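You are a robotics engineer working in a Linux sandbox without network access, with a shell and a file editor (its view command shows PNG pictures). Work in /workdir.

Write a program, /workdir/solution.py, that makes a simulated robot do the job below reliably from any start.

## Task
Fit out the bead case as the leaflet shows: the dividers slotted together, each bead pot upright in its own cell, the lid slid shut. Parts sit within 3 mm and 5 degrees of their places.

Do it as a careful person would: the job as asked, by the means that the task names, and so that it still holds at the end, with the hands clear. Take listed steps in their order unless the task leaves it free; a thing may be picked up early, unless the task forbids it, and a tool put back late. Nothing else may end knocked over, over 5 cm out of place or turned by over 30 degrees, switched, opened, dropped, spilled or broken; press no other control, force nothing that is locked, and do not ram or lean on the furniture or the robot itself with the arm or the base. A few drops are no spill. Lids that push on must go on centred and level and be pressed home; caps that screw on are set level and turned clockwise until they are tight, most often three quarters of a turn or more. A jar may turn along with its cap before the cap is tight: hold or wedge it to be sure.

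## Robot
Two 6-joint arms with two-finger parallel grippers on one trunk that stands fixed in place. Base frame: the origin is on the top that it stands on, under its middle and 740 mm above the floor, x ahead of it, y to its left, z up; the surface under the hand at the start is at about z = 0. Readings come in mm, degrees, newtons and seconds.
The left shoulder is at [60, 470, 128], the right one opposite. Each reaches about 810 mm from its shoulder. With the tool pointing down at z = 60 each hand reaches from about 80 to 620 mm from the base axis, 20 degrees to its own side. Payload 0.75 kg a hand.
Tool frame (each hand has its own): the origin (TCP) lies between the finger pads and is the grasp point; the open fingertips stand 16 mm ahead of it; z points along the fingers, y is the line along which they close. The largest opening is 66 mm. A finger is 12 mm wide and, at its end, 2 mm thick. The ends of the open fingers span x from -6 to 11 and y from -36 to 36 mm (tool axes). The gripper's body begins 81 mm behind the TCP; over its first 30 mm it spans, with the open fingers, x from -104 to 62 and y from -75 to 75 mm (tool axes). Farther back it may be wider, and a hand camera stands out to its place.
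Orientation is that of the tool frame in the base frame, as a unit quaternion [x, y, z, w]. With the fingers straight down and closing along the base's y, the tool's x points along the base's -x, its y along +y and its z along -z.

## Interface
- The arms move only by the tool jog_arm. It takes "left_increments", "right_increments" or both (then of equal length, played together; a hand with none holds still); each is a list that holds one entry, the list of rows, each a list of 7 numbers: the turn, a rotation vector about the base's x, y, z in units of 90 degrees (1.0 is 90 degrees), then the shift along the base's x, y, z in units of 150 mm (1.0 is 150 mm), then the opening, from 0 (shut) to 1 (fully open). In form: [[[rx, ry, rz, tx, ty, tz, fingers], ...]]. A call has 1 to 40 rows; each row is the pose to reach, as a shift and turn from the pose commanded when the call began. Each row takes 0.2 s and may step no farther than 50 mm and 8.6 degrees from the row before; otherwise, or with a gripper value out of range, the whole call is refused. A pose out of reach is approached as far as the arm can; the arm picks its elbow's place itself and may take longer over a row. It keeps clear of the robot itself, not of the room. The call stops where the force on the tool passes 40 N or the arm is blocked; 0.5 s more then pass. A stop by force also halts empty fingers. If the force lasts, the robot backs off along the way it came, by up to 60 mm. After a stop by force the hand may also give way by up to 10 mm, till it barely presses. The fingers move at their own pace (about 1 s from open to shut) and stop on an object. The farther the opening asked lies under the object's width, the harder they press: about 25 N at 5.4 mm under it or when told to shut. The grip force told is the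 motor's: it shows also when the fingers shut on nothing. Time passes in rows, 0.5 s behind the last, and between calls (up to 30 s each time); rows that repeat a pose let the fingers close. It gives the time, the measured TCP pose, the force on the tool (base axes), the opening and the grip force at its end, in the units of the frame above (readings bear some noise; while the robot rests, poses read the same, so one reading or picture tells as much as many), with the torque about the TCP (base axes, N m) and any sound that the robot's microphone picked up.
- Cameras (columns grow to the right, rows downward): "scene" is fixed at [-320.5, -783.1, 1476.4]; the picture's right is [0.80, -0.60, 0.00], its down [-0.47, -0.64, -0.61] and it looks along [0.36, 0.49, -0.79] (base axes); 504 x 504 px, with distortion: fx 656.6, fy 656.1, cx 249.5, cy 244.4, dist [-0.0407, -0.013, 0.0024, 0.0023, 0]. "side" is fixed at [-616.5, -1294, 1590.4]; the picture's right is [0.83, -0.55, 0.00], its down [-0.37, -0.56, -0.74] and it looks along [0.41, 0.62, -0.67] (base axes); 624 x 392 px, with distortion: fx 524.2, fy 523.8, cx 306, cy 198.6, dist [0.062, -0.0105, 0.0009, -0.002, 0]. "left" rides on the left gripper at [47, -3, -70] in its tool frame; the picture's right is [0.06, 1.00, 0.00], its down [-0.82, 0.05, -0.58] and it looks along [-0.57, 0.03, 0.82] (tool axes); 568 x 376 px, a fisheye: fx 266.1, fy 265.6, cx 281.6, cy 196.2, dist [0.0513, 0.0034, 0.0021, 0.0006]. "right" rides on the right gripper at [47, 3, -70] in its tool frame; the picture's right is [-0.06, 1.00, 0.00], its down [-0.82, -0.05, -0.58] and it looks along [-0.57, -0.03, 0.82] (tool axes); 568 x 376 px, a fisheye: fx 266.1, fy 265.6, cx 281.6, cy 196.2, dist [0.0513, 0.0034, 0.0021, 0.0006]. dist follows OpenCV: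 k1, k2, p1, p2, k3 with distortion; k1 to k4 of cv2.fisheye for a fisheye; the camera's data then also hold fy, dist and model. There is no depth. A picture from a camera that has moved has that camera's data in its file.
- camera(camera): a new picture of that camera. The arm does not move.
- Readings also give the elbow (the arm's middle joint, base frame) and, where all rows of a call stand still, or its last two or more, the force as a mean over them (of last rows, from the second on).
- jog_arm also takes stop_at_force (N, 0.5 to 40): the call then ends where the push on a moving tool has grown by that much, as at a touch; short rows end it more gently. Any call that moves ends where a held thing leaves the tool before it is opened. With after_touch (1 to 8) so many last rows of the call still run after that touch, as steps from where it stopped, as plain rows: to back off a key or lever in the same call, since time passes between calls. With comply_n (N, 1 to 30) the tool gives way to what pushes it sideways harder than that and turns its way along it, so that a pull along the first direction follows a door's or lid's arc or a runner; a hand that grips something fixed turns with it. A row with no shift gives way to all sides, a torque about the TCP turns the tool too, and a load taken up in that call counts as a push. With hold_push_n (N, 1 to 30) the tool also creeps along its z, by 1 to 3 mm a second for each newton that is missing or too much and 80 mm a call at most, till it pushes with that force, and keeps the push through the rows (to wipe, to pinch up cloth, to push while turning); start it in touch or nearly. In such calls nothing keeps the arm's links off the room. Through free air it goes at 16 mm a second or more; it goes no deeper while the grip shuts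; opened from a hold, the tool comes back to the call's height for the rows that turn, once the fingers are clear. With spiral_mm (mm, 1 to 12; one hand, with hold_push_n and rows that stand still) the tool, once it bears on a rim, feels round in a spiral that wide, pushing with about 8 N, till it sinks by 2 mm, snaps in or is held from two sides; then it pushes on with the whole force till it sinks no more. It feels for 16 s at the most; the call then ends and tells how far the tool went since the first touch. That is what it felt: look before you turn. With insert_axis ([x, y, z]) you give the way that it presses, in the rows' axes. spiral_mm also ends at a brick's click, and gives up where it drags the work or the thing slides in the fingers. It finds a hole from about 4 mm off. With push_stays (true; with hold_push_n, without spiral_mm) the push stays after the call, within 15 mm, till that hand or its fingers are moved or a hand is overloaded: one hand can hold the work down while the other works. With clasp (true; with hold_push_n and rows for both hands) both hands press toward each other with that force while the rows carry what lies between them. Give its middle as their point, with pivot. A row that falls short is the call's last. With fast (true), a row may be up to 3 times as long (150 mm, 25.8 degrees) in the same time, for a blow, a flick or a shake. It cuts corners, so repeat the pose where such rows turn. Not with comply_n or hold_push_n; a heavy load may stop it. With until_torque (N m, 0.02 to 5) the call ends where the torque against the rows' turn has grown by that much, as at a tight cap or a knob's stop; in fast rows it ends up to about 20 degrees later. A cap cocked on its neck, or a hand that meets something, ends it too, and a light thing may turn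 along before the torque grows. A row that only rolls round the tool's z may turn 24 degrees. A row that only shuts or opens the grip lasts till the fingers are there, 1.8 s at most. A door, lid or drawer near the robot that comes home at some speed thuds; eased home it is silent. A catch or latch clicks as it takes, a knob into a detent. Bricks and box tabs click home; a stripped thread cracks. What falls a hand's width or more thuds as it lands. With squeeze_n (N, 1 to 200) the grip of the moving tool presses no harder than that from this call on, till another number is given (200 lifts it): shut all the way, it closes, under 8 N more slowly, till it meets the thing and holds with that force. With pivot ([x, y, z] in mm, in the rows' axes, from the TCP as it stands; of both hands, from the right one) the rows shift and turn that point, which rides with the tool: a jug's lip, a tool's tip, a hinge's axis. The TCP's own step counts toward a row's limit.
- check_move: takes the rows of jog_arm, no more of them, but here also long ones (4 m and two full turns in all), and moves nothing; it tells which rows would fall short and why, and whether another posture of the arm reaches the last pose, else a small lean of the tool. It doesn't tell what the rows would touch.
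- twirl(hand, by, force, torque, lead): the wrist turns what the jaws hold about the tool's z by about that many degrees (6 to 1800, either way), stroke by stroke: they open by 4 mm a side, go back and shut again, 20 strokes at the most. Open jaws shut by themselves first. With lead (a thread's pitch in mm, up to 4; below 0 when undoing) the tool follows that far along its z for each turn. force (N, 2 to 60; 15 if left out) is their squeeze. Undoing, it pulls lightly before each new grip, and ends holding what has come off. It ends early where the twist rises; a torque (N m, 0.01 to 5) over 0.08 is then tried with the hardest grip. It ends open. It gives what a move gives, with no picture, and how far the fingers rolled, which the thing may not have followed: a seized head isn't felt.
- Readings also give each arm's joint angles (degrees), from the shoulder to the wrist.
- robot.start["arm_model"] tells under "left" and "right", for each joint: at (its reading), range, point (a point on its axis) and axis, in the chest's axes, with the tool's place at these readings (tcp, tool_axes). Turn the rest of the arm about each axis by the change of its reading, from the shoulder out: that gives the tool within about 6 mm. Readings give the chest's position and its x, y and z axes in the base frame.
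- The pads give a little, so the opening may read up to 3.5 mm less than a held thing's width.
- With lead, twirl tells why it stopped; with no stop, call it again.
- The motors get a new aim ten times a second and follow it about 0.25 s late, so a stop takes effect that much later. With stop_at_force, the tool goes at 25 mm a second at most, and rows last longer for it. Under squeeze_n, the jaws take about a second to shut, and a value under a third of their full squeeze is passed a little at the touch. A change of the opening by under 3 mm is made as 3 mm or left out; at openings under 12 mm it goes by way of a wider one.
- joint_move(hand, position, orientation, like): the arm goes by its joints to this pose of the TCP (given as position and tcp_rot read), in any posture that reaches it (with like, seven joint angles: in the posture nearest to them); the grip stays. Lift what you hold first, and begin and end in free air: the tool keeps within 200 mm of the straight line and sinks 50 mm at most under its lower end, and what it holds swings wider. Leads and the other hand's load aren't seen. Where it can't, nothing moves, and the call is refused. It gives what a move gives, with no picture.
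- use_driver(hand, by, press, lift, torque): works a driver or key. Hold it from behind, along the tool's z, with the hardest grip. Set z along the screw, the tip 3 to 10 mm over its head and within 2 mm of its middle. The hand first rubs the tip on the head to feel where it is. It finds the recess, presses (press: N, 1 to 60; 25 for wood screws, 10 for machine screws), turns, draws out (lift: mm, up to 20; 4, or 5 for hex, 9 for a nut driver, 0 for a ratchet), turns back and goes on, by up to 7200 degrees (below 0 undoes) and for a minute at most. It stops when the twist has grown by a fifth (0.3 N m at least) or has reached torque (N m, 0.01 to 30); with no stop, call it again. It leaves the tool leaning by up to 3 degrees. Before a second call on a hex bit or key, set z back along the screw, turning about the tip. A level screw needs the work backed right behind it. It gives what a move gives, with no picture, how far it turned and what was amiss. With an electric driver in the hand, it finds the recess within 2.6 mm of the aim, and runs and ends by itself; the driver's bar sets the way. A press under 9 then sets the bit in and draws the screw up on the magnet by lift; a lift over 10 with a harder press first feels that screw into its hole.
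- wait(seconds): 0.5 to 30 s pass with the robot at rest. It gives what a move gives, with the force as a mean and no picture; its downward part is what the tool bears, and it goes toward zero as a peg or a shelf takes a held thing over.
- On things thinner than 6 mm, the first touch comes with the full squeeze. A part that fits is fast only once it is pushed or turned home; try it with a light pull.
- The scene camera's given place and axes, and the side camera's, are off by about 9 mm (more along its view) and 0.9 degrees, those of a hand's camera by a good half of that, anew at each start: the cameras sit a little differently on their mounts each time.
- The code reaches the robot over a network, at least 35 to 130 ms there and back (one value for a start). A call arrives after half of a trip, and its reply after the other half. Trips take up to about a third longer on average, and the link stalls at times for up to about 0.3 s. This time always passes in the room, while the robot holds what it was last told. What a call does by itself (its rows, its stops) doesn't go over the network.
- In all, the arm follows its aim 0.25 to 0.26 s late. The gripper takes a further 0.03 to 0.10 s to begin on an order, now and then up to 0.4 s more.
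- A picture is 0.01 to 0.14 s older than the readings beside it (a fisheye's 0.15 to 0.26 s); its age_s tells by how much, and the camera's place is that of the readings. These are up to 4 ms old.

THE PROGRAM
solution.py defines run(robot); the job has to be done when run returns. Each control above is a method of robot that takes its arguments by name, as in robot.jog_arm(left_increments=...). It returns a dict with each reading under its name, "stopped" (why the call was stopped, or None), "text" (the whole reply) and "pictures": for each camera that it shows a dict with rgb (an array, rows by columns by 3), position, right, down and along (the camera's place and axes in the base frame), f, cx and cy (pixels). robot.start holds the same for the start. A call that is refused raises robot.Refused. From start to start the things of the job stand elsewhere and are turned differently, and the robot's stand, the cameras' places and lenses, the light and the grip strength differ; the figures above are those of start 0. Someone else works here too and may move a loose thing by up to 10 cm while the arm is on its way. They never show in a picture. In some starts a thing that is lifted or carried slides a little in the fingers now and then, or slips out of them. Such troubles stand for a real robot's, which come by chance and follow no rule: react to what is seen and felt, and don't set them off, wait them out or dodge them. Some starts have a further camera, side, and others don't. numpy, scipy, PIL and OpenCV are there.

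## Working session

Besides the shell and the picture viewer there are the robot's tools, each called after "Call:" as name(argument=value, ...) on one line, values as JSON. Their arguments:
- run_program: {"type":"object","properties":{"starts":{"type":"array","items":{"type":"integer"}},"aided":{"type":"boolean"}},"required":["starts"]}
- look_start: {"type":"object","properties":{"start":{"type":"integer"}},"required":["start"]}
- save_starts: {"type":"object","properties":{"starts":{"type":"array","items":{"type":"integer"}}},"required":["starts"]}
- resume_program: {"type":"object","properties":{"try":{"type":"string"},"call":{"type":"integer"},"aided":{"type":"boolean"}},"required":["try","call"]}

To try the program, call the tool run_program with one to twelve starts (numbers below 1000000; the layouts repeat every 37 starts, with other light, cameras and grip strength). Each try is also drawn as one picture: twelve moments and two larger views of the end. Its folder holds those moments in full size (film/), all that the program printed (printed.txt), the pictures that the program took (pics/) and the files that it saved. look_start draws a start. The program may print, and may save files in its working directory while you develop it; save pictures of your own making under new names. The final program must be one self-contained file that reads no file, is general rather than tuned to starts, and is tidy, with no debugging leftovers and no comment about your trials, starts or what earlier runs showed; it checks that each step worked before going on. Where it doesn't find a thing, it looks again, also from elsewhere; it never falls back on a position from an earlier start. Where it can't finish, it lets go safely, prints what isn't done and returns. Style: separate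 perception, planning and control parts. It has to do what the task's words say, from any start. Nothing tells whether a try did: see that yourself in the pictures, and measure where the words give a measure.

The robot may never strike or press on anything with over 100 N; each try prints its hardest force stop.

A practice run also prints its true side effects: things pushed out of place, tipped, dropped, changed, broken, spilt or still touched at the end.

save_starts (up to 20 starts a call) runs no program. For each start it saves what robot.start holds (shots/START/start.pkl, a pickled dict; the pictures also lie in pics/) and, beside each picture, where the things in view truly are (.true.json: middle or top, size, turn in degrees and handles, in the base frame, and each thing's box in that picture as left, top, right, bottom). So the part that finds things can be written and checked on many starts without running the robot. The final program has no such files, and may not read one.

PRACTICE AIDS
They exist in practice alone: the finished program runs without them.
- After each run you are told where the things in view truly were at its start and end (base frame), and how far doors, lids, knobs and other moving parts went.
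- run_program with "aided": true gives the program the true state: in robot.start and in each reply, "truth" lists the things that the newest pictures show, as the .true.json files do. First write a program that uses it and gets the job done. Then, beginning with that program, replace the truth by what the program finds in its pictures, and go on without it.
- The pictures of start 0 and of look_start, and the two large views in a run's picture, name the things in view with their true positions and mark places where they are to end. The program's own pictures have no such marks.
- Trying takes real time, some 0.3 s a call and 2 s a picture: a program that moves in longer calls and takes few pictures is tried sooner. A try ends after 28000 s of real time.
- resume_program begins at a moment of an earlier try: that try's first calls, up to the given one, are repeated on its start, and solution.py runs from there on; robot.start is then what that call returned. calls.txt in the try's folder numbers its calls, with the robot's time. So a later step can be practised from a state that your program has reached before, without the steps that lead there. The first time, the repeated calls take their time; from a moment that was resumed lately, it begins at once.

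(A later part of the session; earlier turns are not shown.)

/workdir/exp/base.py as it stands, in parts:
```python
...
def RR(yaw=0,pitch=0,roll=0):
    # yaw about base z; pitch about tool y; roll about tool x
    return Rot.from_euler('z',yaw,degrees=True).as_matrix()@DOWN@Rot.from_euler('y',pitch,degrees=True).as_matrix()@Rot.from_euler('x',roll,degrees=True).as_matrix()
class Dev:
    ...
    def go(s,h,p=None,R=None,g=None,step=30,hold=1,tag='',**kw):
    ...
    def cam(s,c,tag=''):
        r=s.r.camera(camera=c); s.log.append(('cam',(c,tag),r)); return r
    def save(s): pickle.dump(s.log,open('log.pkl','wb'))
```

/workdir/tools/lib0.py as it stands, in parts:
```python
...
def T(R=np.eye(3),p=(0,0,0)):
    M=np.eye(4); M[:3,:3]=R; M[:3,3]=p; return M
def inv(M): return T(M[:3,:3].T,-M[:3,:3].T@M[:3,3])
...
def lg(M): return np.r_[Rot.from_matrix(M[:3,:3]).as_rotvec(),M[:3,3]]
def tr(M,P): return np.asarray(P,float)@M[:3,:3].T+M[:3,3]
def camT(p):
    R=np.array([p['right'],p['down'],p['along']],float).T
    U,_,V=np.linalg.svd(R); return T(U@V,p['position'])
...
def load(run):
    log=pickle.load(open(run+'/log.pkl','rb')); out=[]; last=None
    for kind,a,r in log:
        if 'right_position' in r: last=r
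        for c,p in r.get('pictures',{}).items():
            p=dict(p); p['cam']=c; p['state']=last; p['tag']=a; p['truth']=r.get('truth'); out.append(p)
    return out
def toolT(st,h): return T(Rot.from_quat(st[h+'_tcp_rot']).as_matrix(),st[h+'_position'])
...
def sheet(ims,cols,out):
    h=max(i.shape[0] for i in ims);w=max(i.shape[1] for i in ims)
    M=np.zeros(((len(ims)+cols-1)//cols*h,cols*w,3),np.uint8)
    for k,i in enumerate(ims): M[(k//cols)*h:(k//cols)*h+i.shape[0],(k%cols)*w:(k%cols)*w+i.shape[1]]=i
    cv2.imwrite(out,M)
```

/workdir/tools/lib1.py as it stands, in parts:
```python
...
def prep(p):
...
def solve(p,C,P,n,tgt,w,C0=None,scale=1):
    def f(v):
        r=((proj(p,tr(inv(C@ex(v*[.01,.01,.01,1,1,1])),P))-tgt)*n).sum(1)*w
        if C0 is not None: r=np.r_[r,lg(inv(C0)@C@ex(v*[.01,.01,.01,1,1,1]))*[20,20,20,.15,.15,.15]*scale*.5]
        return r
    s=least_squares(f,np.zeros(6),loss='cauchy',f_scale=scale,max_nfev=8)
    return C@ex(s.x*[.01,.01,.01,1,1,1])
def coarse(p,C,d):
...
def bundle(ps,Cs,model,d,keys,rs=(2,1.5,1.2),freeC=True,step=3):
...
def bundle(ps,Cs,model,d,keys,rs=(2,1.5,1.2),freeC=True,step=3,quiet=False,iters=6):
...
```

View /workdir/view/a.png

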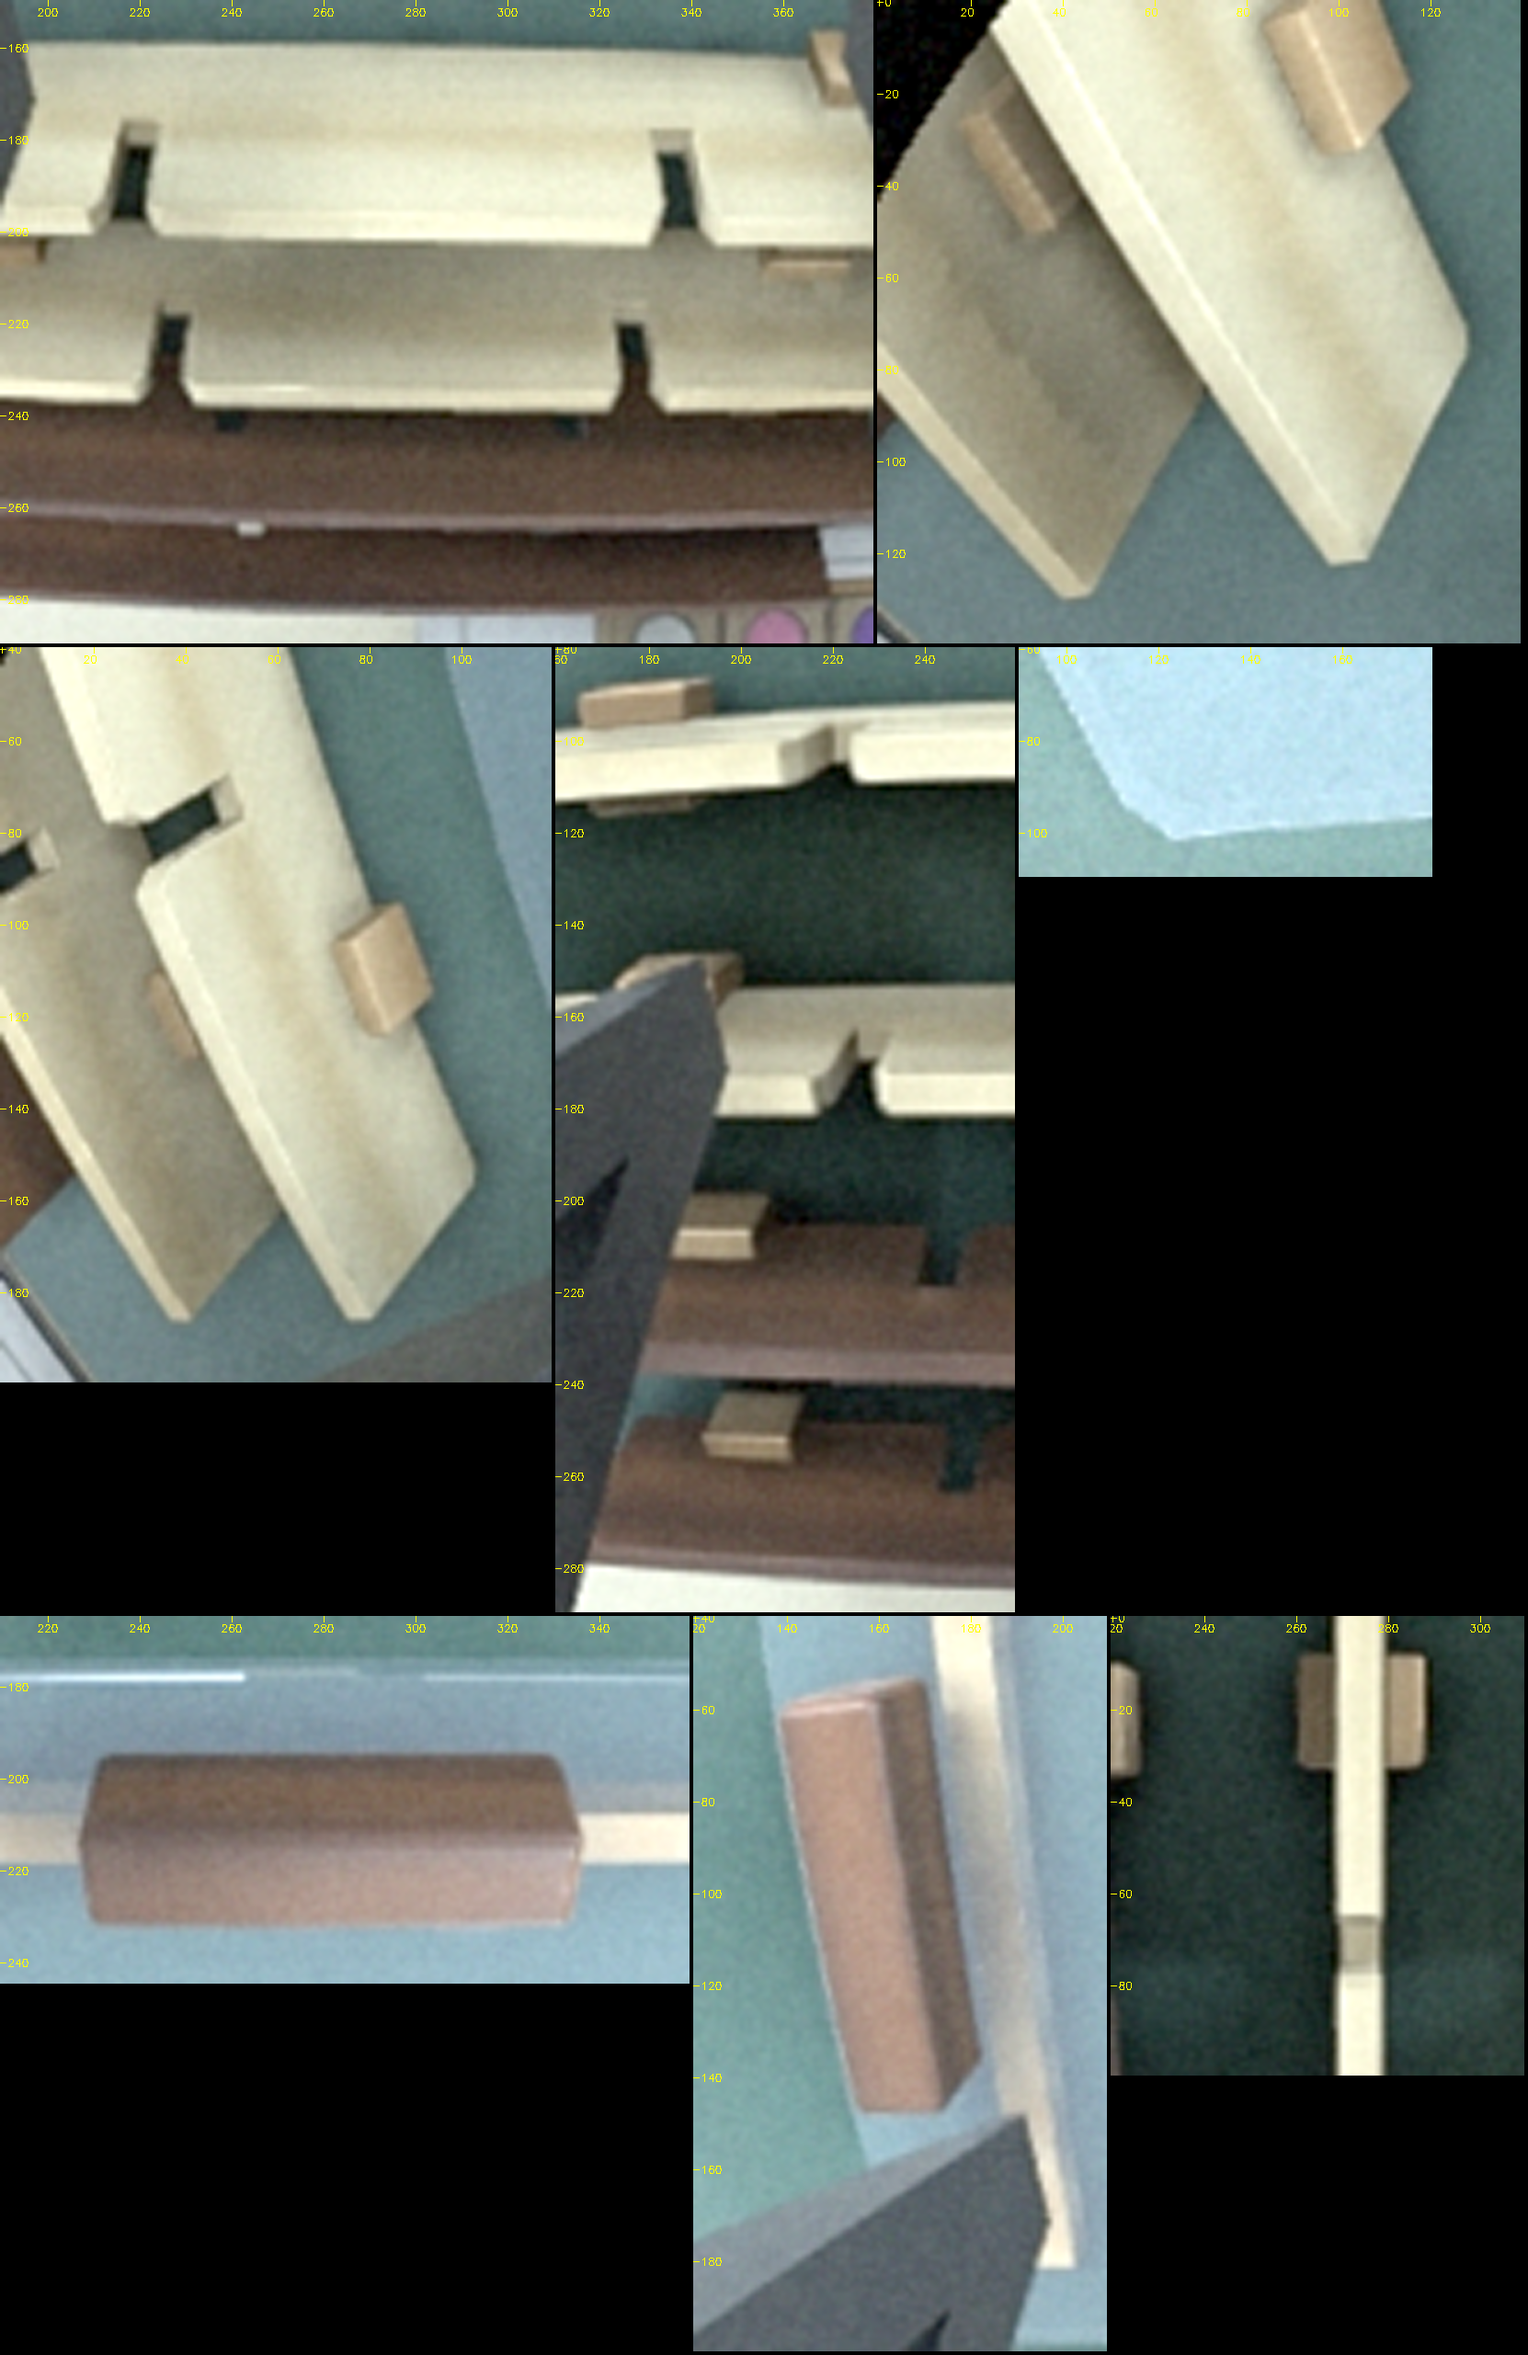

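```bash
cd /workdir; cat > tools/kin0.py <<'E'
from lib0 import *
J6=[0,1,3,4,5,6]
class Kin:
    def __init__(s,start,h):
        m=start['arm_model'][h]; s.at=np.array(m['at'])[J6]; s.pt=np.array(m['point'])[J6]+[0,0,128]; s.ax=np.array(m['axis'])[J6]
        s.ax/=np.linalg.norm(s.ax,axis=1)[:,None]
        U,_,V=np.linalg.svd(np.array(m['tool_axes']).T); s.M=T(U@V,np.array(m['tcp'])+[0,0,128]); s.rng=np.array(m['range'])[J6]
    def fk(s,q,jac=False):
        G=np.eye(4); A=[];P=[]
        for a,p,d in zip(s.ax,s.pt,np.radians(q-s.at)):
            A.append(G[:3,:3]@a);P.append(tr(G,p))
            R=Rot.from_rotvec(a*d).as_matrix(); G=G@T(R,p-R@p)
        G=G@s.M
        if not jac: return G
        A=np.array(A);P=np.array(P)
        return G,np.r_[A.T,np.cross(A,G[:3,3]-P).T*np.pi/180],A,P
    def ik(s,G,q):
        q=np.array(q,float)
        for _ in range(30):
            F,J,_,_=s.fk(q,1); e=np.r_[Rot.from_matrix(G[:3,:3]@F[:3,:3].T).as_rotvec(degrees=True),G[:3,3]-F[:3,3]]
            dq=np.linalg.solve(J.T@J+1e-6*np.eye(6),J.T@e); q+=dq*min(1,15/np.abs(dq).max())
            if np.abs(dq).max()<1e-4: break
        return q
E
cat > /tmp/a.py <<'E'
import sys; sys.path.insert(0,'tools')
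from kin0 import *
np.set_printoptions(precision=2,suppress=True,linewidth=200)
l=pickle.load(open('runs/004_start8/log.pkl','rb'))
K=Kin(l[0][2],'right')
print(K.fk(np.zeros(6)), K.fk(np.zeros(6),1)[2:], sep='\n')
KL=Kin(l[0][2],'left');print(KL.fk(np.zeros(6)), KL.fk(np.zeros(6),1)[2:], sep='\n')
pq=None
for k,a,r in l:
    if k!='jog' or a[0]!='right': continue
    q=np.array(r['right_joint angles'])[J6]; G=toolT(r,'right'); F=K.fk(q)
    qm=K.ik(G,q); qc=K.ik(T(a[2],a[1]),q)
    print('fk err',(F[:3,3]-G[:3,3]),'q-qcmd',qm-qc,'dir',np.sign(qc-pq).astype(int) if pq is not None else None); pq=qc
E
python3 /tmp/a.py
```

```text
[[   1.     -0.     -0.    119.55]
 [   0.      1.     -0.   -470.03]
 [   0.      0.      1.    927.76]
 [   0.      0.      0.      1.  ]]
(array([[ 0.,  0.,  1.],
       [ 0.,  1.,  0.],
       [ 0.,  1.,  0.],
       [ 0.,  0.,  1.],
       [ 0.,  1.,  0.],
       [ 0., -0.,  1.]]), array([[  60.  , -470.  ,   80.  ],
       [  60.  , -470.  ,  128.  ],
       [ 119.59, -470.04,  428.03],
       [ 119.62, -469.99,  628.02],
       [ 119.59, -470.03,  728.01],
       [ 119.61, -470.03,  832.74]]))
[[  1.     0.    -0.   119.46]
 [ -0.     1.     0.   469.99]
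 [  0.    -0.     1.   927.77]
 [  0.     0.     0.     1.  ]]
(array([[ 0.,  0., -1.],
       [-0.,  1.,  0.],
       [-0.,  1.,  0.],
       [-0.,  0., -1.],
       [-0.,  1.,  0.],
       [-0., -0., -1.]]), array([[ 60.  , 470.  ,  80.  ],
       [ 60.  , 470.  , 128.  ],
       [119.56, 470.05, 428.  ],
       [119.52, 469.94, 627.98],
       [119.5 , 469.99, 728.02],
       [119.54, 469.96, 832.85]]))
fk err [ 0.25 -0.2   0.49] q-qcmd [-0.32 -0.89  1.52  0.1  -0.57 -0.42] dir None
fk err [ 0.36 -0.13  0.03] q-qcmd [-0.31  0.41  1.02  0.08 -0.6  -0.31] dir [-1 -1  1 -1 -1 -1]
fk err [-0.18  0.33 -0.08] q-qcmd [-0.38  0.1  -0.59  1.39  1.51 -0.33] dir [ 1  1  1 -1 -1 -1]
fk err [ 0.07 -0.26  0.69] q-qcmd [ 0.25  0.14  0.01 -1.26  1.21  0.2 ] dir [-1 -1  1  1 -1  1]
fk err [-0.08  0.08  0.37] q-qcmd [ 0.11 -1.39  2.63  0.06 -1.33  0.21] dir [-1  1 -1  1  1 -1]
fk err [ 0.24  0.16 -0.16] q-qcmd [-0.87  1.24 -0.84  1.35  1.85 -0.71] dir [ 1 -1  1 -1 -1 -1]
fk err [-0.11  0.11  0.32] q-qcmd [ 0.24  0.01  0.07 -1.29  1.37  0.08] dir [ 1  1 -1  1  1  1]
fk err [0.26 0.47 0.36] q-qcmd [-0.66  0.78 -0.75  1.29  2.51 -0.96] dir [-1 -1  1  1 -1 -1]
fk err [ 0.16  0.07 -0.18] q-qcmd [-0.23 -0.87  0.03  0.43  0.59 -0.98] dir [ 1 -1  1 -1  1  1]
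fk err [ 0.09 -0.23  0.12] q-qcmd [ 1.08 -0.58 -0.51 -1.62  1.58  1.72] dir [-1 -1  1  1 -1  1]
fk err [ 0.09  0.09 -0.11] q-qcmd [-0.92 -0.14 -1.29  1.32  3.04 -1.27] dir [-1 -1  1 -1 -1 -1]
fk err [-0.33  0.12 -0.29] q-qcmd [-0.64 -1.18  0.98  0.69  0.33 -0.91] dir [ 1  1 -1  1  1  1]
fk err [ 0.55 -0.24 -0.1 ] q-qcmd [-0.43  0.05 -0.74  1.25  2.73 -0.89] dir [-1  1 -1 -1 -1 -1]
fk err [-0.11  0.33 -0.24] q-qcmd [-0.25 -1.26  1.32  0.79  0.05 -1.02] dir [-1  1 -1  1 -1  1]
fk err [-0.01  0.04  0.4 ] q-qcmd [-0.58 -0.48  0.04  0.6   0.23 -0.51] dir [ 1 -1  1  1  1  1]
```

```bash
cd /workdir; cat > exp/kin.py <<'E'
J6=[0,1,3,4,5,6]
def T(R=np.eye(3),p=(0,0,0)):
    M=np.eye(4); M[:3,:3]=R; M[:3,3]=p; return M
def tr(M,P): return np.asarray(P,float)@M[:3,:3].T+M[:3,3]
E
sed -n '3,$p' tools/kin0.py >> exp/kin.py
cat exp/base.py exp/kin.py > solution.py; cat >> solution.py <<'E'
import builtins
def run(robot):
    global print
    d=Dev(robot); K=Kin(robot.start,'right'); print=lambda *a:None
    try:
        d.go('left',[300,330,260],RR())
        d.go('right',[290,-30,130],RR(90),hold=3); d.cam('right')
        q0=K.ik(T(*d.cmd['right'][::-1]),np.array(d.last['right_joint angles'])[J6])
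        for j in range(6):
            st=[.15,.3,.4,.4,.5,.4][j]
            seq=list(range(1,11))+list(range(9,-11,-1))+list(range(-9,1))
            for i,k in enumerate(seq):
                q=q0.copy(); q[j]+=k*st; G=K.fk(q)
                d.go('right',G[:3,3],G[:3,:3],hold=0,tag=(j,q))
                if i in (4,9,14,19,24,29,34,39): d.cam('right',tag=(j,q))
    finally: d.save()
E
```

```text
(no output)
```

Call:
run_program(starts=[8], aided=true)

```text
start 8: the program ran to its end; ended at 215 s after 291 calls; force stops 0; side effects: none; picture: runs/006_start8/film.png
truly, at the start (base frame, mm): long divider middle [367.0, -255.0, 26.0], turned -90.0 degrees; long divider middle [399.0, -255.0, 26.0], turned -90.0 degrees; short divider middle [431.0, -255.0, 26.0], turned -90.0 degrees; short divider middle [463.0, -255.0, 26.0], turned -90.0 degrees; red bead pot middle [331.0, 161.0, 32.0], turned 158.0 degrees; orange bead pot middle [122.0, 207.0, 18.0], turned -87.0 degrees; yellow bead pot middle [458.0, 261.0, 32.0], turned -172.0 degrees; green bead pot middle [179.0, 389.0, 18.0], turned -173.0 degrees; teal bead pot middle [313.0, 280.0, 32.0], turned -102.0 degrees; blue bead pot middle [205.0, 134.0, 32.0], turned 25.0 degrees; purple bead pot middle [466.0, 17.0, 32.0], turned -91.0 degrees; pink bead pot middle [358.0, 341.0, 32.0], turned 25.0 degrees; white bead pot middle [461.0, 350.0, 32.0], turned 2.0 degrees; sliding lid middle [257.0, -255.0, 31.0], turned -90.0 degrees; wooden bead case middle [305.0, -10.0, 41.0], turned -90.0 degrees; green project board middle [325.0, -40.0, 11.0], turned -90.0 degrees
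truly, at the end (base frame, mm): long divider middle [367.0, -255.0, 26.0], turned -90.0 degrees; long divider middle [399.0, -255.0, 26.0], turned -90.0 degrees; short divider middle [431.0, -255.0, 26.0], turned -90.0 degrees; short divider middle [463.0, -255.0, 26.0], turned -90.0 degrees; red bead pot middle [331.0, 161.0, 32.0], turned 158.0 degrees; orange bead pot middle [122.0, 207.0, 18.0], turned -87.0 degrees; yellow bead pot middle [458.0, 261.0, 32.0], turned -172.0 degrees; green bead pot middle [179.0, 389.0, 18.0], turned -173.0 degrees; teal bead pot middle [313.0, 280.0, 32.0], turned -102.0 degrees; blue bead pot middle [205.0, 134.0, 32.0], turned 25.0 degrees; purple bead pot middle [466.0, 17.0, 32.0], turned -91.0 degrees; pink bead pot middle [358.0, 341.0, 32.0], turned 25.0 degrees; white bead pot middle [461.0, 350.0, 32.0], turned 2.0 degrees; sliding lid middle [257.0, -255.0, 31.0], turned -90.0 degrees; wooden bead case middle [305.0, -10.0, 41.0], turned -90.0 degrees; green project board middle [325.0, -40.0, 11.0], turned -90.0 degrees
```

```bash
cd /workdir; cat > tools/plot.py <<'E'
import numpy as np,cv2
COL=[(200,0,0),(0,0,220),(0,150,0),(0,150,200),(160,0,160),(0,0,0),(150,150,0)]
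def plot(series,title='',w=480,h=330,line=True):
    im=np.full((h,w,3),255,np.uint8)
    xs=np.concatenate([np.asarray(s[0],float) for s in series]);ys=np.concatenate([np.asarray(s[1],float) for s in series])
    x0,x1,y0,y1=xs.min(),xs.max()+1e-9,ys.min(),ys.max()+1e-9
    f=lambda x,y:(int(45+(x-x0)/(x1-x0)*(w-55)),int(h-22-(y-y0)/(y1-y0)*(h-45)))
    def ticks(a,b):
        st=10**np.floor(np.log10((b-a)/3)); st*=[1,2,5][int(np.searchsorted([2,5],(b-a)/3/st))]
        return np.arange(np.ceil(a/st)*st,b,st)
    for t in ticks(x0,x1): cv2.line(im,f(t,y0),f(t,y1),(225,225,225)); cv2.putText(im,'%.3g'%round(t,6),(f(t,y0)[0]-10,h-6),0,.38,(0,0,0))
    for t in ticks(y0,y1): cv2.line(im,f(x0,t),f(x1,t),(225,225,225)); cv2.putText(im,'%.3g'%round(t,6),(2,f(x0,t)[1]+4),0,.38,(0,0,0))
    for k,s in enumerate(series):
        P=[f(x,y) for x,y in zip(s[0],s[1])]
        if line: cv2.polylines(im,[np.array(P,np.int32)],False,COL[k%7],1,cv2.LINE_AA)
        for p in P: cv2.circle(im,p,2,COL[k%7],-1)
    cv2.putText(im,title,(50,14),0,.48,(0,0,0)); return im
E
cat > /tmp/a.py <<'E'
import sys; sys.path.insert(0,'tools')
from lib1 import *; from kin0 import *; from plot import plot
np.set_printoptions(precision=2,suppress=True,linewidth=200)
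l=pickle.load(open('runs/006_start8/log.pkl','rb'))
K=Kin(l[0][2],'right'); D={j:[] for j in range(6)}; V={j:[] for j in range(6)}
d=dict(X=84,Y=96,x=76,y=88,zt=70,zr=60,zg=64.8,zf=17.5); W=T(p=(305,-10,0)); E=None
for k,a,r in l:
    if k=='jog': st=r
    if k=='jog' and a[4]!='':
        j,qc=a[4]; qm=K.ik(toolT(r,'right'),qc); D[j].append((qc,qm))
    if k=='cam':
        p=dict(r['pictures']['right']); p['cam']='right';p['state']=st; prep(p); G=inv(W)@camT(p)
        C=coarse(p,G if E is None else G@E,d) 
        Cs,_=bundle([p],[C],case_model,d,[],rs=(3,2,1.5),quiet=True); C=Cs[0]
        if E is None: E=inv(G)@C; X=inv(toolT(st,'right'))@camT(p)
        if a[1]!='':
            qt=K.ik(W@C@inv(E)@inv(X),qm); V[j].append((qc,qm,qt)); print(j,qt-qm, lg(inv(X)@inv(toolT(st,'right'))@camT(p))*[57,57,57,1,1,1])
ims=[]
for j in range(6):
    a=np.array(D[j]);v=np.array(V[j]); c=a[:,0,j].mean()
    ims.append(plot([(a[:,0,j]-c,a[:,1,j]-c),(v[:,0,j]-c,v[:,2,j]-c)],'joint %d cmd vs read (blue) true (red)'%j))
sheet(ims,3,'view/a.png')
E
python3 /tmp/a.py
```

```text
0 [-0.01 -0.02 -0.04 -0.1   0.01 -0.03] [-0.07 -0.01 -0.01 -0.04  0.07 -0.21]
0 [-0.02  0.23 -0.35 -0.02  0.28 -0.09] [-0.06  0.08 -0.04 -0.14 -0.18 -0.12]
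0 [-0.    0.17 -0.29  0.01  0.25 -0.05] [-0.06  0.05  0.02 -0.24 -0.15 -0.34]
0 [ 0.01  0.14 -0.26 -0.1   0.29 -0.06] [ 0.04  0.03 -0.08 -0.3   0.23 -0.39]
0 [ 0.01  0.14 -0.23  0.04  0.24 -0.08] [ 0.01  0.06 -0.03  0.22  0.18 -0.11]
0 [ 0.05  0.11 -0.21 -0.12  0.27  0.02] [ 0.08 -0.04  0.   -0.14  0.1  -0.37]
0 [ 0.05  0.18 -0.28 -0.14  0.27  0.06] [ 0.08 -0.05  0.    0.03  0.43 -0.14]
0 [-0.12  0.12 -0.24  0.11  0.28 -0.23] [-0.    0.12 -0.1   0.27  0.27 -0.05]
1 [-0.05  0.14 -0.21  0.04  0.18 -0.04] [-0.03  0.05  0.05 -0.31  0.11  0.26]
1 [ 0.03  0.11 -0.22 -0.1   0.28  0.05] [ 0.06 -0.04  0.02  0.24  0.33 -0.19]
1 [-0.04  0.04 -0.07  0.    0.1  -0.07] [-0.08  0.01  0.01 -0.4  -0.09 -0.02]
1 [ 0.01  0.19 -0.22 -0.02  0.28  0.04] [-0.   -0.01  0.06  0.25  0.17 -0.24]
1 [-0.05  0.04 -0.1   0.03  0.1  -0.04] [-0.05  0.01 -0.   -0.07  0.19 -0.21]
1 [-0.03  0.07 -0.13  0.01  0.14 -0.06] [ 0.    0.01 -0.01  0.01  0.2  -0.24]
1 [-0.03  0.09 -0.2  -0.01  0.16 -0.07] [ 0.02 -0.   -0.03  0.01  0.21 -0.26]
1 [ 0.09  0.09 -0.17 -0.15  0.14  0.08] [ 0.08 -0.    0.    0.14  0.45 -0.08]
2 [-0.03  0.11 -0.2  -0.03  0.12 -0.08] [-0.08 -0.05 -0.03 -0.16 -0.05  0.12]
2 [-0.05  0.18 -0.46 -0.07  0.4  -0.13] [ 0.05  0.04 -0.04 -0.09 -0.25  0.13]
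2 [-0.05  0.14 -0.27  0.    0.26 -0.09] [-0.08 -0.02 -0.01 -0.32  0.22  0.07]
2 [-0.05  0.11 -0.23  0.09  0.22 -0.11] [-0.    0.11  0.01 -0.16  0.21 -0.24]
2 [ 0.12  0.32 -0.47 -0.13  0.43 -0.01] [-0.01  0.01 -0.09  0.04  0.6  -0.11]
2 [ 0.    0.35 -0.56  0.08  0.47 -0.09] [ 0.01  0.06  0.   -0.01  0.2  -0.15]
2 [ 0.06  0.32 -0.56 -0.04  0.42  0.04] [ 0.03 -0.    0.08 -0.05  0.35 -0.45]
2 [-0.05  0.16 -0.27  0.07  0.18 -0.14] [ 0.12  0.13 -0.   -0.29 -0.04  0.13]
3 [-0.01  0.05 -0.03 -0.04  0.07  0.04] [-0.03 -0.03  0.03 -0.02 -0.22 -0.32]
3 [ 0.05  0.33 -0.42 -0.15  0.38  0.02] [ 0.01  0.01  0.03 -0.13  0.26 -0.31]
3 [ 0.02  0.17 -0.26 -0.03  0.26  0.  ] [ 0.04 -0.04 -0.01 -0.21  0.73 -0.08]
3 [-0.01  0.01 -0.03 -0.04  0.01 -0.06] [-0.05  0.02 -0.06 -0.17  0.17 -0.17]
3 [-0.06  0.09 -0.22  0.09  0.24 -0.16] [-0.03  0.11 -0.01 -0.25 -0.01 -0.26]
3 [ 0.01  0.14 -0.4  -0.07  0.34 -0.07] [ 0.02 -0.02 -0.05 -0.28  0.07 -0.39]
3 [-0.03  0.14 -0.3  -0.01  0.31 -0.1 ] [ 0.06  0.02 -0.03 -0.09 -0.14 -0.26]
3 [ 0.01 -0.07  0.1  -0.03 -0.08 -0.12] [-0.11  0.07 -0.07 -0.09 -0.12  0.06]
4 [-0.04  0.08 -0.18 -0.01  0.18  0.01] [-0.09  0.03 -0.04 -0.17 -0.13 -0.35]
4 [-0.08  0.09 -0.17  0.03 -0.17  0.13] [ 0.15  0.14  0.12  0.13 -0.76 -0.54]
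4 [-0.08  0.15 -0.27  0.05  0.25 -0.02] [-0.07  0.1  -0.01 -0.06 -0.02 -0.17]
4 [ 0.01 -0.01 -0.   -0.03  0.01 -0.08] [-0.07  0.07 -0.08  0.04  0.16 -0.01]
4 [ 0.11  0.3  -0.5  -0.1   0.42 -0.14] [ 0.03  0.02 -0.08  0.11  0.28 -0.37]
4 [ 0.06  0.31 -0.5  -0.04  0.69 -0.28] [-0.06 -0.04 -0.09 -0.27  0.46 -0.21]
4 [ 0.1   0.31 -0.49 -0.08  0.19 -0.09] [ 0.08  0.01  0.01  0.28  0.23 -0.15]
4 [ 0.07  0.06 -0.07 -0.19  0.09 -0.04] [ 0.04  0.02 -0.11 -0.06  0.27  0.02]
5 [-0.01 -0.01  0.    0.03 -0.03 -0.06] [-0.08  0.04 -0.02  0.12  0.23 -0.1 ]
5 [-0.07 -0.08  0.1   0.14 -0.1  -0.13] [-0.07  0.11  0.04 -0.4  -0.01 -0.5 ]
5 [ 0.   -0.04  0.03 -0.03 -0.25  0.04] [ 0.07  0.07 -0.06 -0.12  0.05 -0.46]
5 [-0.02 -0.02  0.    0.02 -0.   -0.16] [-0.04  0.12 -0.07 -0.46  0.06 -0.35]
5 [-0.02  0.08 -0.17 -0.02  0.2   0.02] [-0.05 -0.02 -0.05  0.07  0.39 -0.41]
5 [-0.02  0.32 -0.55 -0.04  0.57 -0.04] [ 0.16  0.12 -0.01 -0.14  0.2  -0.26]
5 [-0.02  0.04 -0.12 -0.06  0.17 -0.  ] [-0.05 -0.02 -0.03 -0.09  0.22 -0.31]
5 [-0.12  0.12 -0.24  0.17  0.25 -0.22] [-0.08  0.06  0.   -0.07  0.02 -0.29]
```

View /workdir/view/a.png

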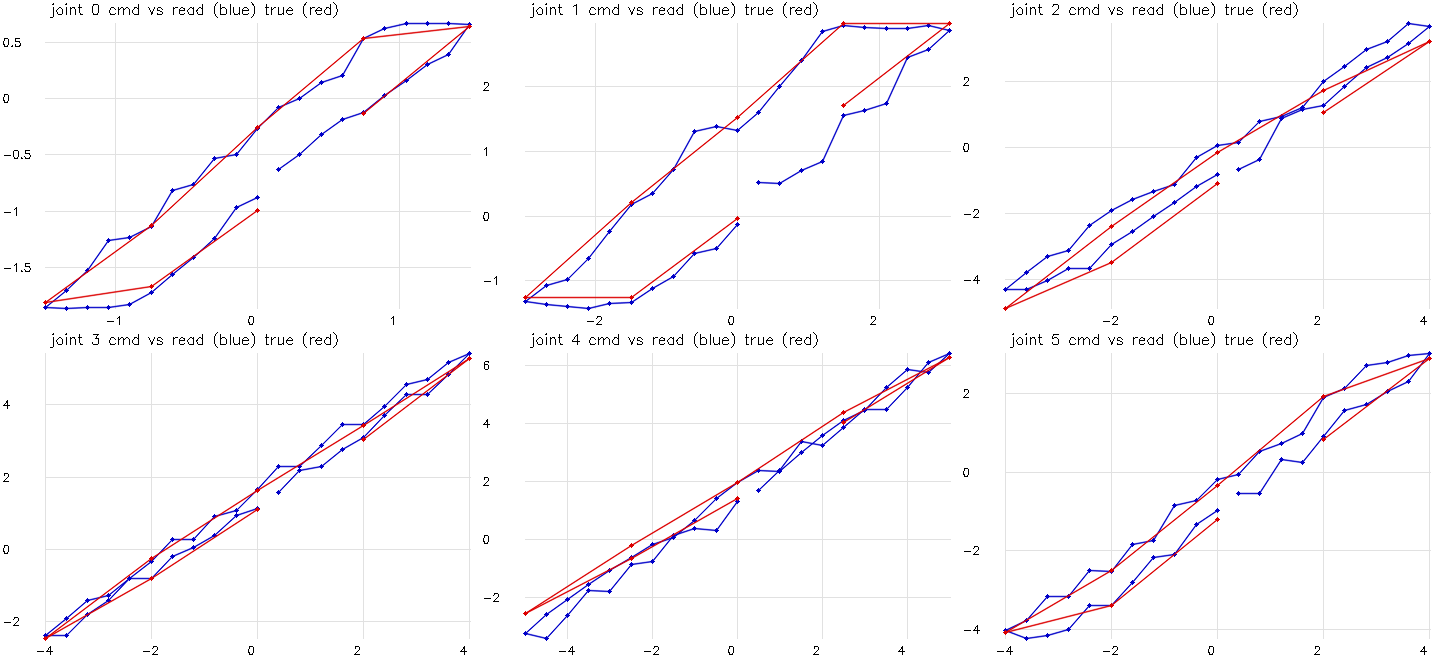

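```bash
cd /workdir; cat > /tmp/a.py <<'E'
import sys; sys.path.insert(0,'tools')
from lib1 import *; from kin0 import *; from plot import plot
np.set_printoptions(precision=2,suppress=True,linewidth=200)
l=pickle.load(open('runs/006_start8/log.pkl','rb'))
K=Kin(l[0][2],'right'); pq=None
n={}
for k,a,r in l:
    if k=='jog' and a[4]!='':
        j,qc=a[4]; qm=K.ik(toolT(r,'right'),qc); n[j]=n.get(j,0)+1
        G,J,_,_=K.fk(qm,1)
        w=np.r_[np.array(r['right_torque'])*1000*np.pi/180,r['right_ft_force']]
        tau=J.T@w*180/np.pi/1000
        if j in(1,3,4) and 8<n[j]<28: print(j,'dq',qm-pq,'lag',qm-qc,'tau',tau,r['time'])
        pq=qm
E
python3 /tmp/a.py
```

```text
1 dq [ 0.03  0.13 -0.06 -0.03 -0.19  0.03] lag [-0.76 -0.12 -0.26  1.46  1.32 -0.68] tau [-0.47 -0.75  0.24 -0.22  0.66 -0.02] 48.3
1 dq [-0.06  0.29  0.05  0.1  -0.02 -0.07] lag [-0.81 -0.13 -0.21  1.55  1.3  -0.75] tau [-0.47 -0.5   0.17 -0.23  0.41  0.01] 49.1
1 dq [ 0.    0.08 -0.17 -0.01  0.46  0.01] lag [-0.81  0.25 -0.38  1.54  1.76 -0.74] tau [ 0.12  0.83  2.95  0.04  2.05 -0.05] 50.1
1 dq [ 0.06 -0.04  0.03 -0.28 -0.14  0.09] lag [-0.75  0.5  -0.35  1.26  1.62 -0.65] tau [-0.37  0.47  1.13 -0.11  0.69 -0.08] 51.0
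1 dq [-0.01 -0.   -0.    0.08 -0.14 -0.02] lag [-0.77  0.8  -0.35  1.34  1.48 -0.68] tau [-0.21  0.59 -0.05 -0.13 -0.33 -0.06] 51.8
1 dq [-0.    0.02 -0.05  0.03  0.14 -0.01] lag [-0.77  1.12 -0.4   1.37  1.62 -0.68] tau [-0.55  1.36  0.78 -0.27 -0.09 -0.05] 52.6
1 dq [ 0.05  0.02 -0.1  -0.1  -0.26  0.06] lag [-0.72  1.45 -0.5   1.27  1.36 -0.62] tau [ 0.02 -0.19 -2.36 -0.02 -1.9  -0.03] 53.5
1 dq [-0.03 -0.1   0.06  0.06  0.26 -0.03] lag [-0.75  1.65 -0.44  1.34  1.62 -0.65] tau [-0.11  1.2  -0.21 -0.11 -0.88 -0.05] 54.4
1 dq [-0.02 -0.45 -0.13  0.05 -0.04 -0.02] lag [-0.77  1.5  -0.56  1.39  1.58 -0.68] tau [-0.33 -0.19 -2.69 -0.16 -2.21 -0.03] 55.3
1 dq [ 0.06 -0.4   0.24 -0.1  -0.17  0.07] lag [-0.71  1.4  -0.32  1.29  1.41 -0.61] tau [-0.26  1.54 -0.1  -0.16 -0.94 -0.01] 56.1
1 dq [ 0.01 -0.4  -0.04 -0.02 -0.04  0.01] lag [-0.71  1.3  -0.36  1.27  1.37 -0.6 ] tau [ 0.15  0.32 -2.05  0.08 -1.92 -0.03] 56.9
1 dq [-0.04 -0.27 -0.03  0.04  0.05 -0.12] lag [-0.75  1.33 -0.39  1.31  1.42 -0.72] tau [ 0.11  0.56 -1.53  0.01 -1.57 -0.04] 57.8
1 dq [-0.02  0.05 -0.16  0.06  0.32 -0.02] lag [-0.77  1.68 -0.55  1.38  1.75 -0.74] tau [-0.14  1.08 -0.07 -0.12 -0.68 -0.01] 58.8
1 dq [ 0.03 -0.07 -0.14  0.    0.2   0.03] lag [-0.74  1.91 -0.68  1.38  1.95 -0.7 ] tau [ 0.24  2.05  1.17 -0.01 -0.11 -0.06] 59.6
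1 dq [ 0.03 -0.6   0.   -0.08 -0.45  0.04] lag [-0.71  1.61 -0.68  1.3   1.5  -0.67] tau [-0.05  0.65 -0.86 -0.1  -1.11 -0.07] 60.4
1 dq [-0.04 -0.36 -0.13  0.12  0.1  -0.04] lag [-0.75  1.55 -0.81  1.42  1.59 -0.71] tau [-0.55  0.34 -2.   -0.24 -1.87 -0.01] 61.3
1 dq [ 0.06 -0.17  0.06 -0.11  0.15  0.07] lag [-0.69  1.68 -0.75  1.31  1.74 -0.63] tau [-0.02  0.82 -1.01 -0.03 -1.37 -0.  ] 62.1
1 dq [ 0.   -0.41  0.08 -0.02 -0.14  0.01] lag [-0.68  1.57 -0.67  1.29  1.6  -0.63] tau [-0.52  0.22 -1.62 -0.2  -1.54  0.02] 63.1
1 dq [-0.01 -0.42  0.07 -0.02 -0.13 -0.01] lag [-0.69  1.45 -0.6   1.27  1.47 -0.63] tau [ 0.29  0.71 -1.35  0.09 -1.48  0.01] 63.9
3 dq [-0.03  0.03 -0.01  0.55 -0.18 -0.09] lag [-0.61  0.43 -0.53  1.24  1.4  -0.65] tau [ 0.09 -0.48 -0.75  0.01 -0.46  0.03] 117.9
3 dq [ 0.03 -0.04  0.08  0.58 -0.1  -0.03] lag [-0.58  0.39 -0.45  1.42  1.3  -0.68] tau [ 0.1  -1.29 -1.93  0.11 -0.94  0.06] 118.8
3 dq [ 0.    0.02 -0.03 -0.26  0.32  0.12] lag [-0.58  0.41 -0.48  1.57  1.63 -0.55] tau [-0.27 -0.15  0.73 -0.08  0.65  0.01] 119.7
3 dq [-0.05  0.02 -0.02 -0.48  0.03 -0.08] lag [-0.62  0.43 -0.49  1.49  1.65 -0.64] tau [ 0.09 -0.38  0.25  0.08  0.43 -0.04] 120.6
3 dq [ 0.05 -0.05  0.08 -0.14 -0.11  0.05] lag [-0.58  0.38 -0.42  1.74  1.55 -0.58] tau [0.12 0.24 1.02 0.09 0.79 0.02] 121.4
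3 dq [ 0.02  0.07 -0.13 -0.59  0.12 -0.09] lag [-0.56  0.45 -0.55  1.56  1.66 -0.67] tau [-0.09  0.    0.94  0.02  0.75  0.04] 122.2
3 dq [-0.04 -0.06  0.15 -0.51 -0.18 -0.01] lag [-0.61  0.39 -0.4   1.45  1.48 -0.68] tau [-0.23 -0.61 -0.47 -0.01 -0.03 -0.01] 123.1
3 dq [-0.    0.    0.02  0.   -0.02 -0.  ] lag [-0.61  0.39 -0.38  1.85  1.47 -0.68] tau [0.02 0.03 0.77 0.07 0.67 0.02] 124.1
3 dq [-0.    0.09 -0.17 -0.59  0.13 -0.02] lag [-0.61  0.48 -0.55  1.67  1.6  -0.7 ] tau [0.16 0.99 1.36 0.14 0.63 0.01] 124.9
3 dq [ 0.01  0.02 -0.07 -0.58  0.11  0.06] lag [-0.6   0.5  -0.62  1.48  1.71 -0.64] tau [-0.11 -0.13 -0.45  0.   -0.28 -0.06] 125.7
3 dq [ 0. -0.  0. -0. -0. -0.] lag [-0.6   0.5  -0.62  1.88  1.71 -0.64] tau [-0.2   0.25  0.79 -0.03  0.56  0.05] 126.6
3 dq [ 0.02 -0.04  0.08 -0.62 -0.1   0.08] lag [-0.58  0.47 -0.54  1.67  1.6  -0.56] tau [ 0.2  -0.02  0.77  0.12  0.66  0.04] 127.4
3 dq [ 0.02  0.02 -0.03 -0.58  0.07  0.07] lag [-0.56  0.48 -0.57  1.48  1.68 -0.49] tau [ 0.3   0.82  1.33  0.13  0.68 -0.05] 128.4
3 dq [-0.02  0.03 -0.06 -0.18 -0.16 -0.17] lag [-0.58  0.51 -0.63  1.71  1.52 -0.67] tau [ 0.27 -0.35 -0.99  0.15 -0.62 -0.01] 129.2
3 dq [ 0.04 -0.05  0.1  -0.62 -0.1   0.09] lag [-0.55  0.46 -0.53  1.49  1.42 -0.58] tau [-0.   -0.03 -0.07  0.03 -0.06 -0.06] 130.0
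3 dq [ 0. -0.  0. -0. -0. -0.] lag [-0.55  0.46 -0.53  1.89  1.42 -0.58] tau [ 0.47 -0.84 -1.61  0.25 -0.92  0.03] 130.9
3 dq [ 0.    0.01 -0.02 -0.62 -0.04  0.06] lag [-0.55  0.48 -0.55  1.67  1.37 -0.52] tau [-0.08 -0.13  0.21  0.02  0.19 -0.01] 131.7
3 dq [-0.03 -0.06  0.12 -0.48 -0.04 -0.15] lag [-0.58  0.42 -0.43  1.6   1.33 -0.66] tau [ 0.17  0.04  0.12  0.12  0.04 -0.02] 132.7
3 dq [-0.01  0.1  -0.19 -0.47  0.12  0.03] lag [-0.59  0.51 -0.62  1.52  1.45 -0.63] tau [-0.06 -0.5  -0.42  0.03 -0.17 -0.02] 133.5
4 dq [ 0.01  0.08 -0.1   0.01  0.85  0.02] lag [-0.6   0.52 -0.59  1.46  1.59 -0.67] tau [-0.25  0.2   1.27 -0.1   0.93  0.04] 153.2
4 dq [ 0.06  0.04 -0.09 -0.15  0.33  0.08] lag [-0.53  0.56 -0.67  1.31  1.42 -0.6 ] tau [-0.15  0.34  1.37 -0.09  0.97  0.  ] 154.1
4 dq [-0.04 -0.05  0.11  0.05 -0.66 -0.05] lag [-0.57  0.51 -0.57  1.36  1.26 -0.64] tau [ 0.21 -1.09 -1.33  0.12 -0.52  0.03] 155.1
4 dq [-0.06  0.04 -0.05  0.14  0.09  0.01] lag [-0.63  0.55 -0.62  1.5   1.85 -0.63] tau [ 0.14  0.93  2.53  0.02  1.63 -0.  ] 155.9
4 dq [ 0.03  0.02 -0.   -0.05 -0.6   0.03] lag [-0.6   0.57 -0.63  1.45  1.75 -0.6 ] tau [-0.03  0.07  0.69 -0.02  0.61  0.01] 156.7
4 dq [ 0.01 -0.18  0.26  0.02 -0.8  -0.16] lag [-0.59  0.39 -0.37  1.47  1.44 -0.77] tau [-0.11  0.    0.15 -0.03  0.2   0.04] 157.6
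4 dq [ 0.05  0.12 -0.22 -0.12 -0.34  0.21] lag [-0.54  0.51 -0.59  1.34  1.6  -0.55] tau [-0.23  0.19  0.07 -0.1  -0.01  0.02] 158.4
4 dq [-0.05  0.03 -0.02  0.08 -0.52 -0.06] lag [-0.59  0.54 -0.6   1.43  1.59 -0.61] tau [-0.16 -0.55 -0.88 -0.1  -0.41 -0.01] 159.4
4 dq [ 0.05 -0.03  0.02 -0.06 -0.58 -0.03] lag [-0.54  0.51 -0.58  1.37  1.51 -0.65] tau [ 0.19 -0.09 -0.79  0.03 -0.6  -0.01] 160.2
4 dq [-0.05 -0.1   0.17  0.05 -0.68 -0.06] lag [-0.59  0.41 -0.42  1.42  1.33 -0.71] tau [ 0.21 -0.3  -0.7   0.08 -0.42  0.01] 161.1
4 dq [ 0.    0.05 -0.08 -0.    0.03  0.  ] lag [-0.59  0.46 -0.5   1.42  1.86 -0.71] tau [0.25 0.63 2.02 0.04 1.35 0.04] 161.9
4 dq [-0.    0.07 -0.13 -0.02 -0.41  0.16] lag [-0.59  0.54 -0.63  1.4   1.95 -0.55] tau [-0.19  0.16  1.45 -0.14  1.15  0.  ] 162.7
4 dq [-0.01 -0.03  0.07  0.09 -0.54 -0.03] lag [-0.6   0.5  -0.56  1.49  1.91 -0.58] tau [-0.19  0.76  1.94 -0.13  1.26  0.02] 163.7
4 dq [-0.01 -0.09  0.14  0.02 -0.77 -0.02] lag [-0.61  0.42 -0.43  1.51  1.63 -0.59] tau [-0.15  0.21  0.29 -0.13  0.21  0.01] 164.6
4 dq [ 0.05  0.16 -0.28 -0.09 -0.58 -0.03] lag [-0.56  0.58 -0.71  1.42  1.56 -0.63] tau [-0.13 -0.1  -0.81 -0.06 -0.59  0.  ] 165.4
4 dq [-0.04 -0.08  0.18  0.08 -0.25 -0.05] lag [-0.6   0.5  -0.52  1.5   1.81 -0.67] tau [-0.17  0.53  1.22 -0.11  0.74  0.02] 166.2
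4 dq [-0.02  0.01 -0.04 -0.02 -0.45  0.06] lag [-0.61  0.51 -0.56  1.48  1.86 -0.61] tau [-0.26  0.15  1.27 -0.12  1.09  0.03] 167.1
4 dq [ 0.03 -0.05  0.02 -0.02 -0.45  0.03] lag [-0.58  0.47 -0.53  1.46  1.91 -0.58] tau [0.14 0.52 1.49 0.04 1.1  0.  ] 168.0
4 dq [-0.02  0.07 -0.09 -0.02 -0.45 -0.1 ] lag [-0.59  0.54 -0.62  1.44  1.95 -0.68] tau [0.08 0.17 1.13 0.05 0.94 0.04] 168.9
```

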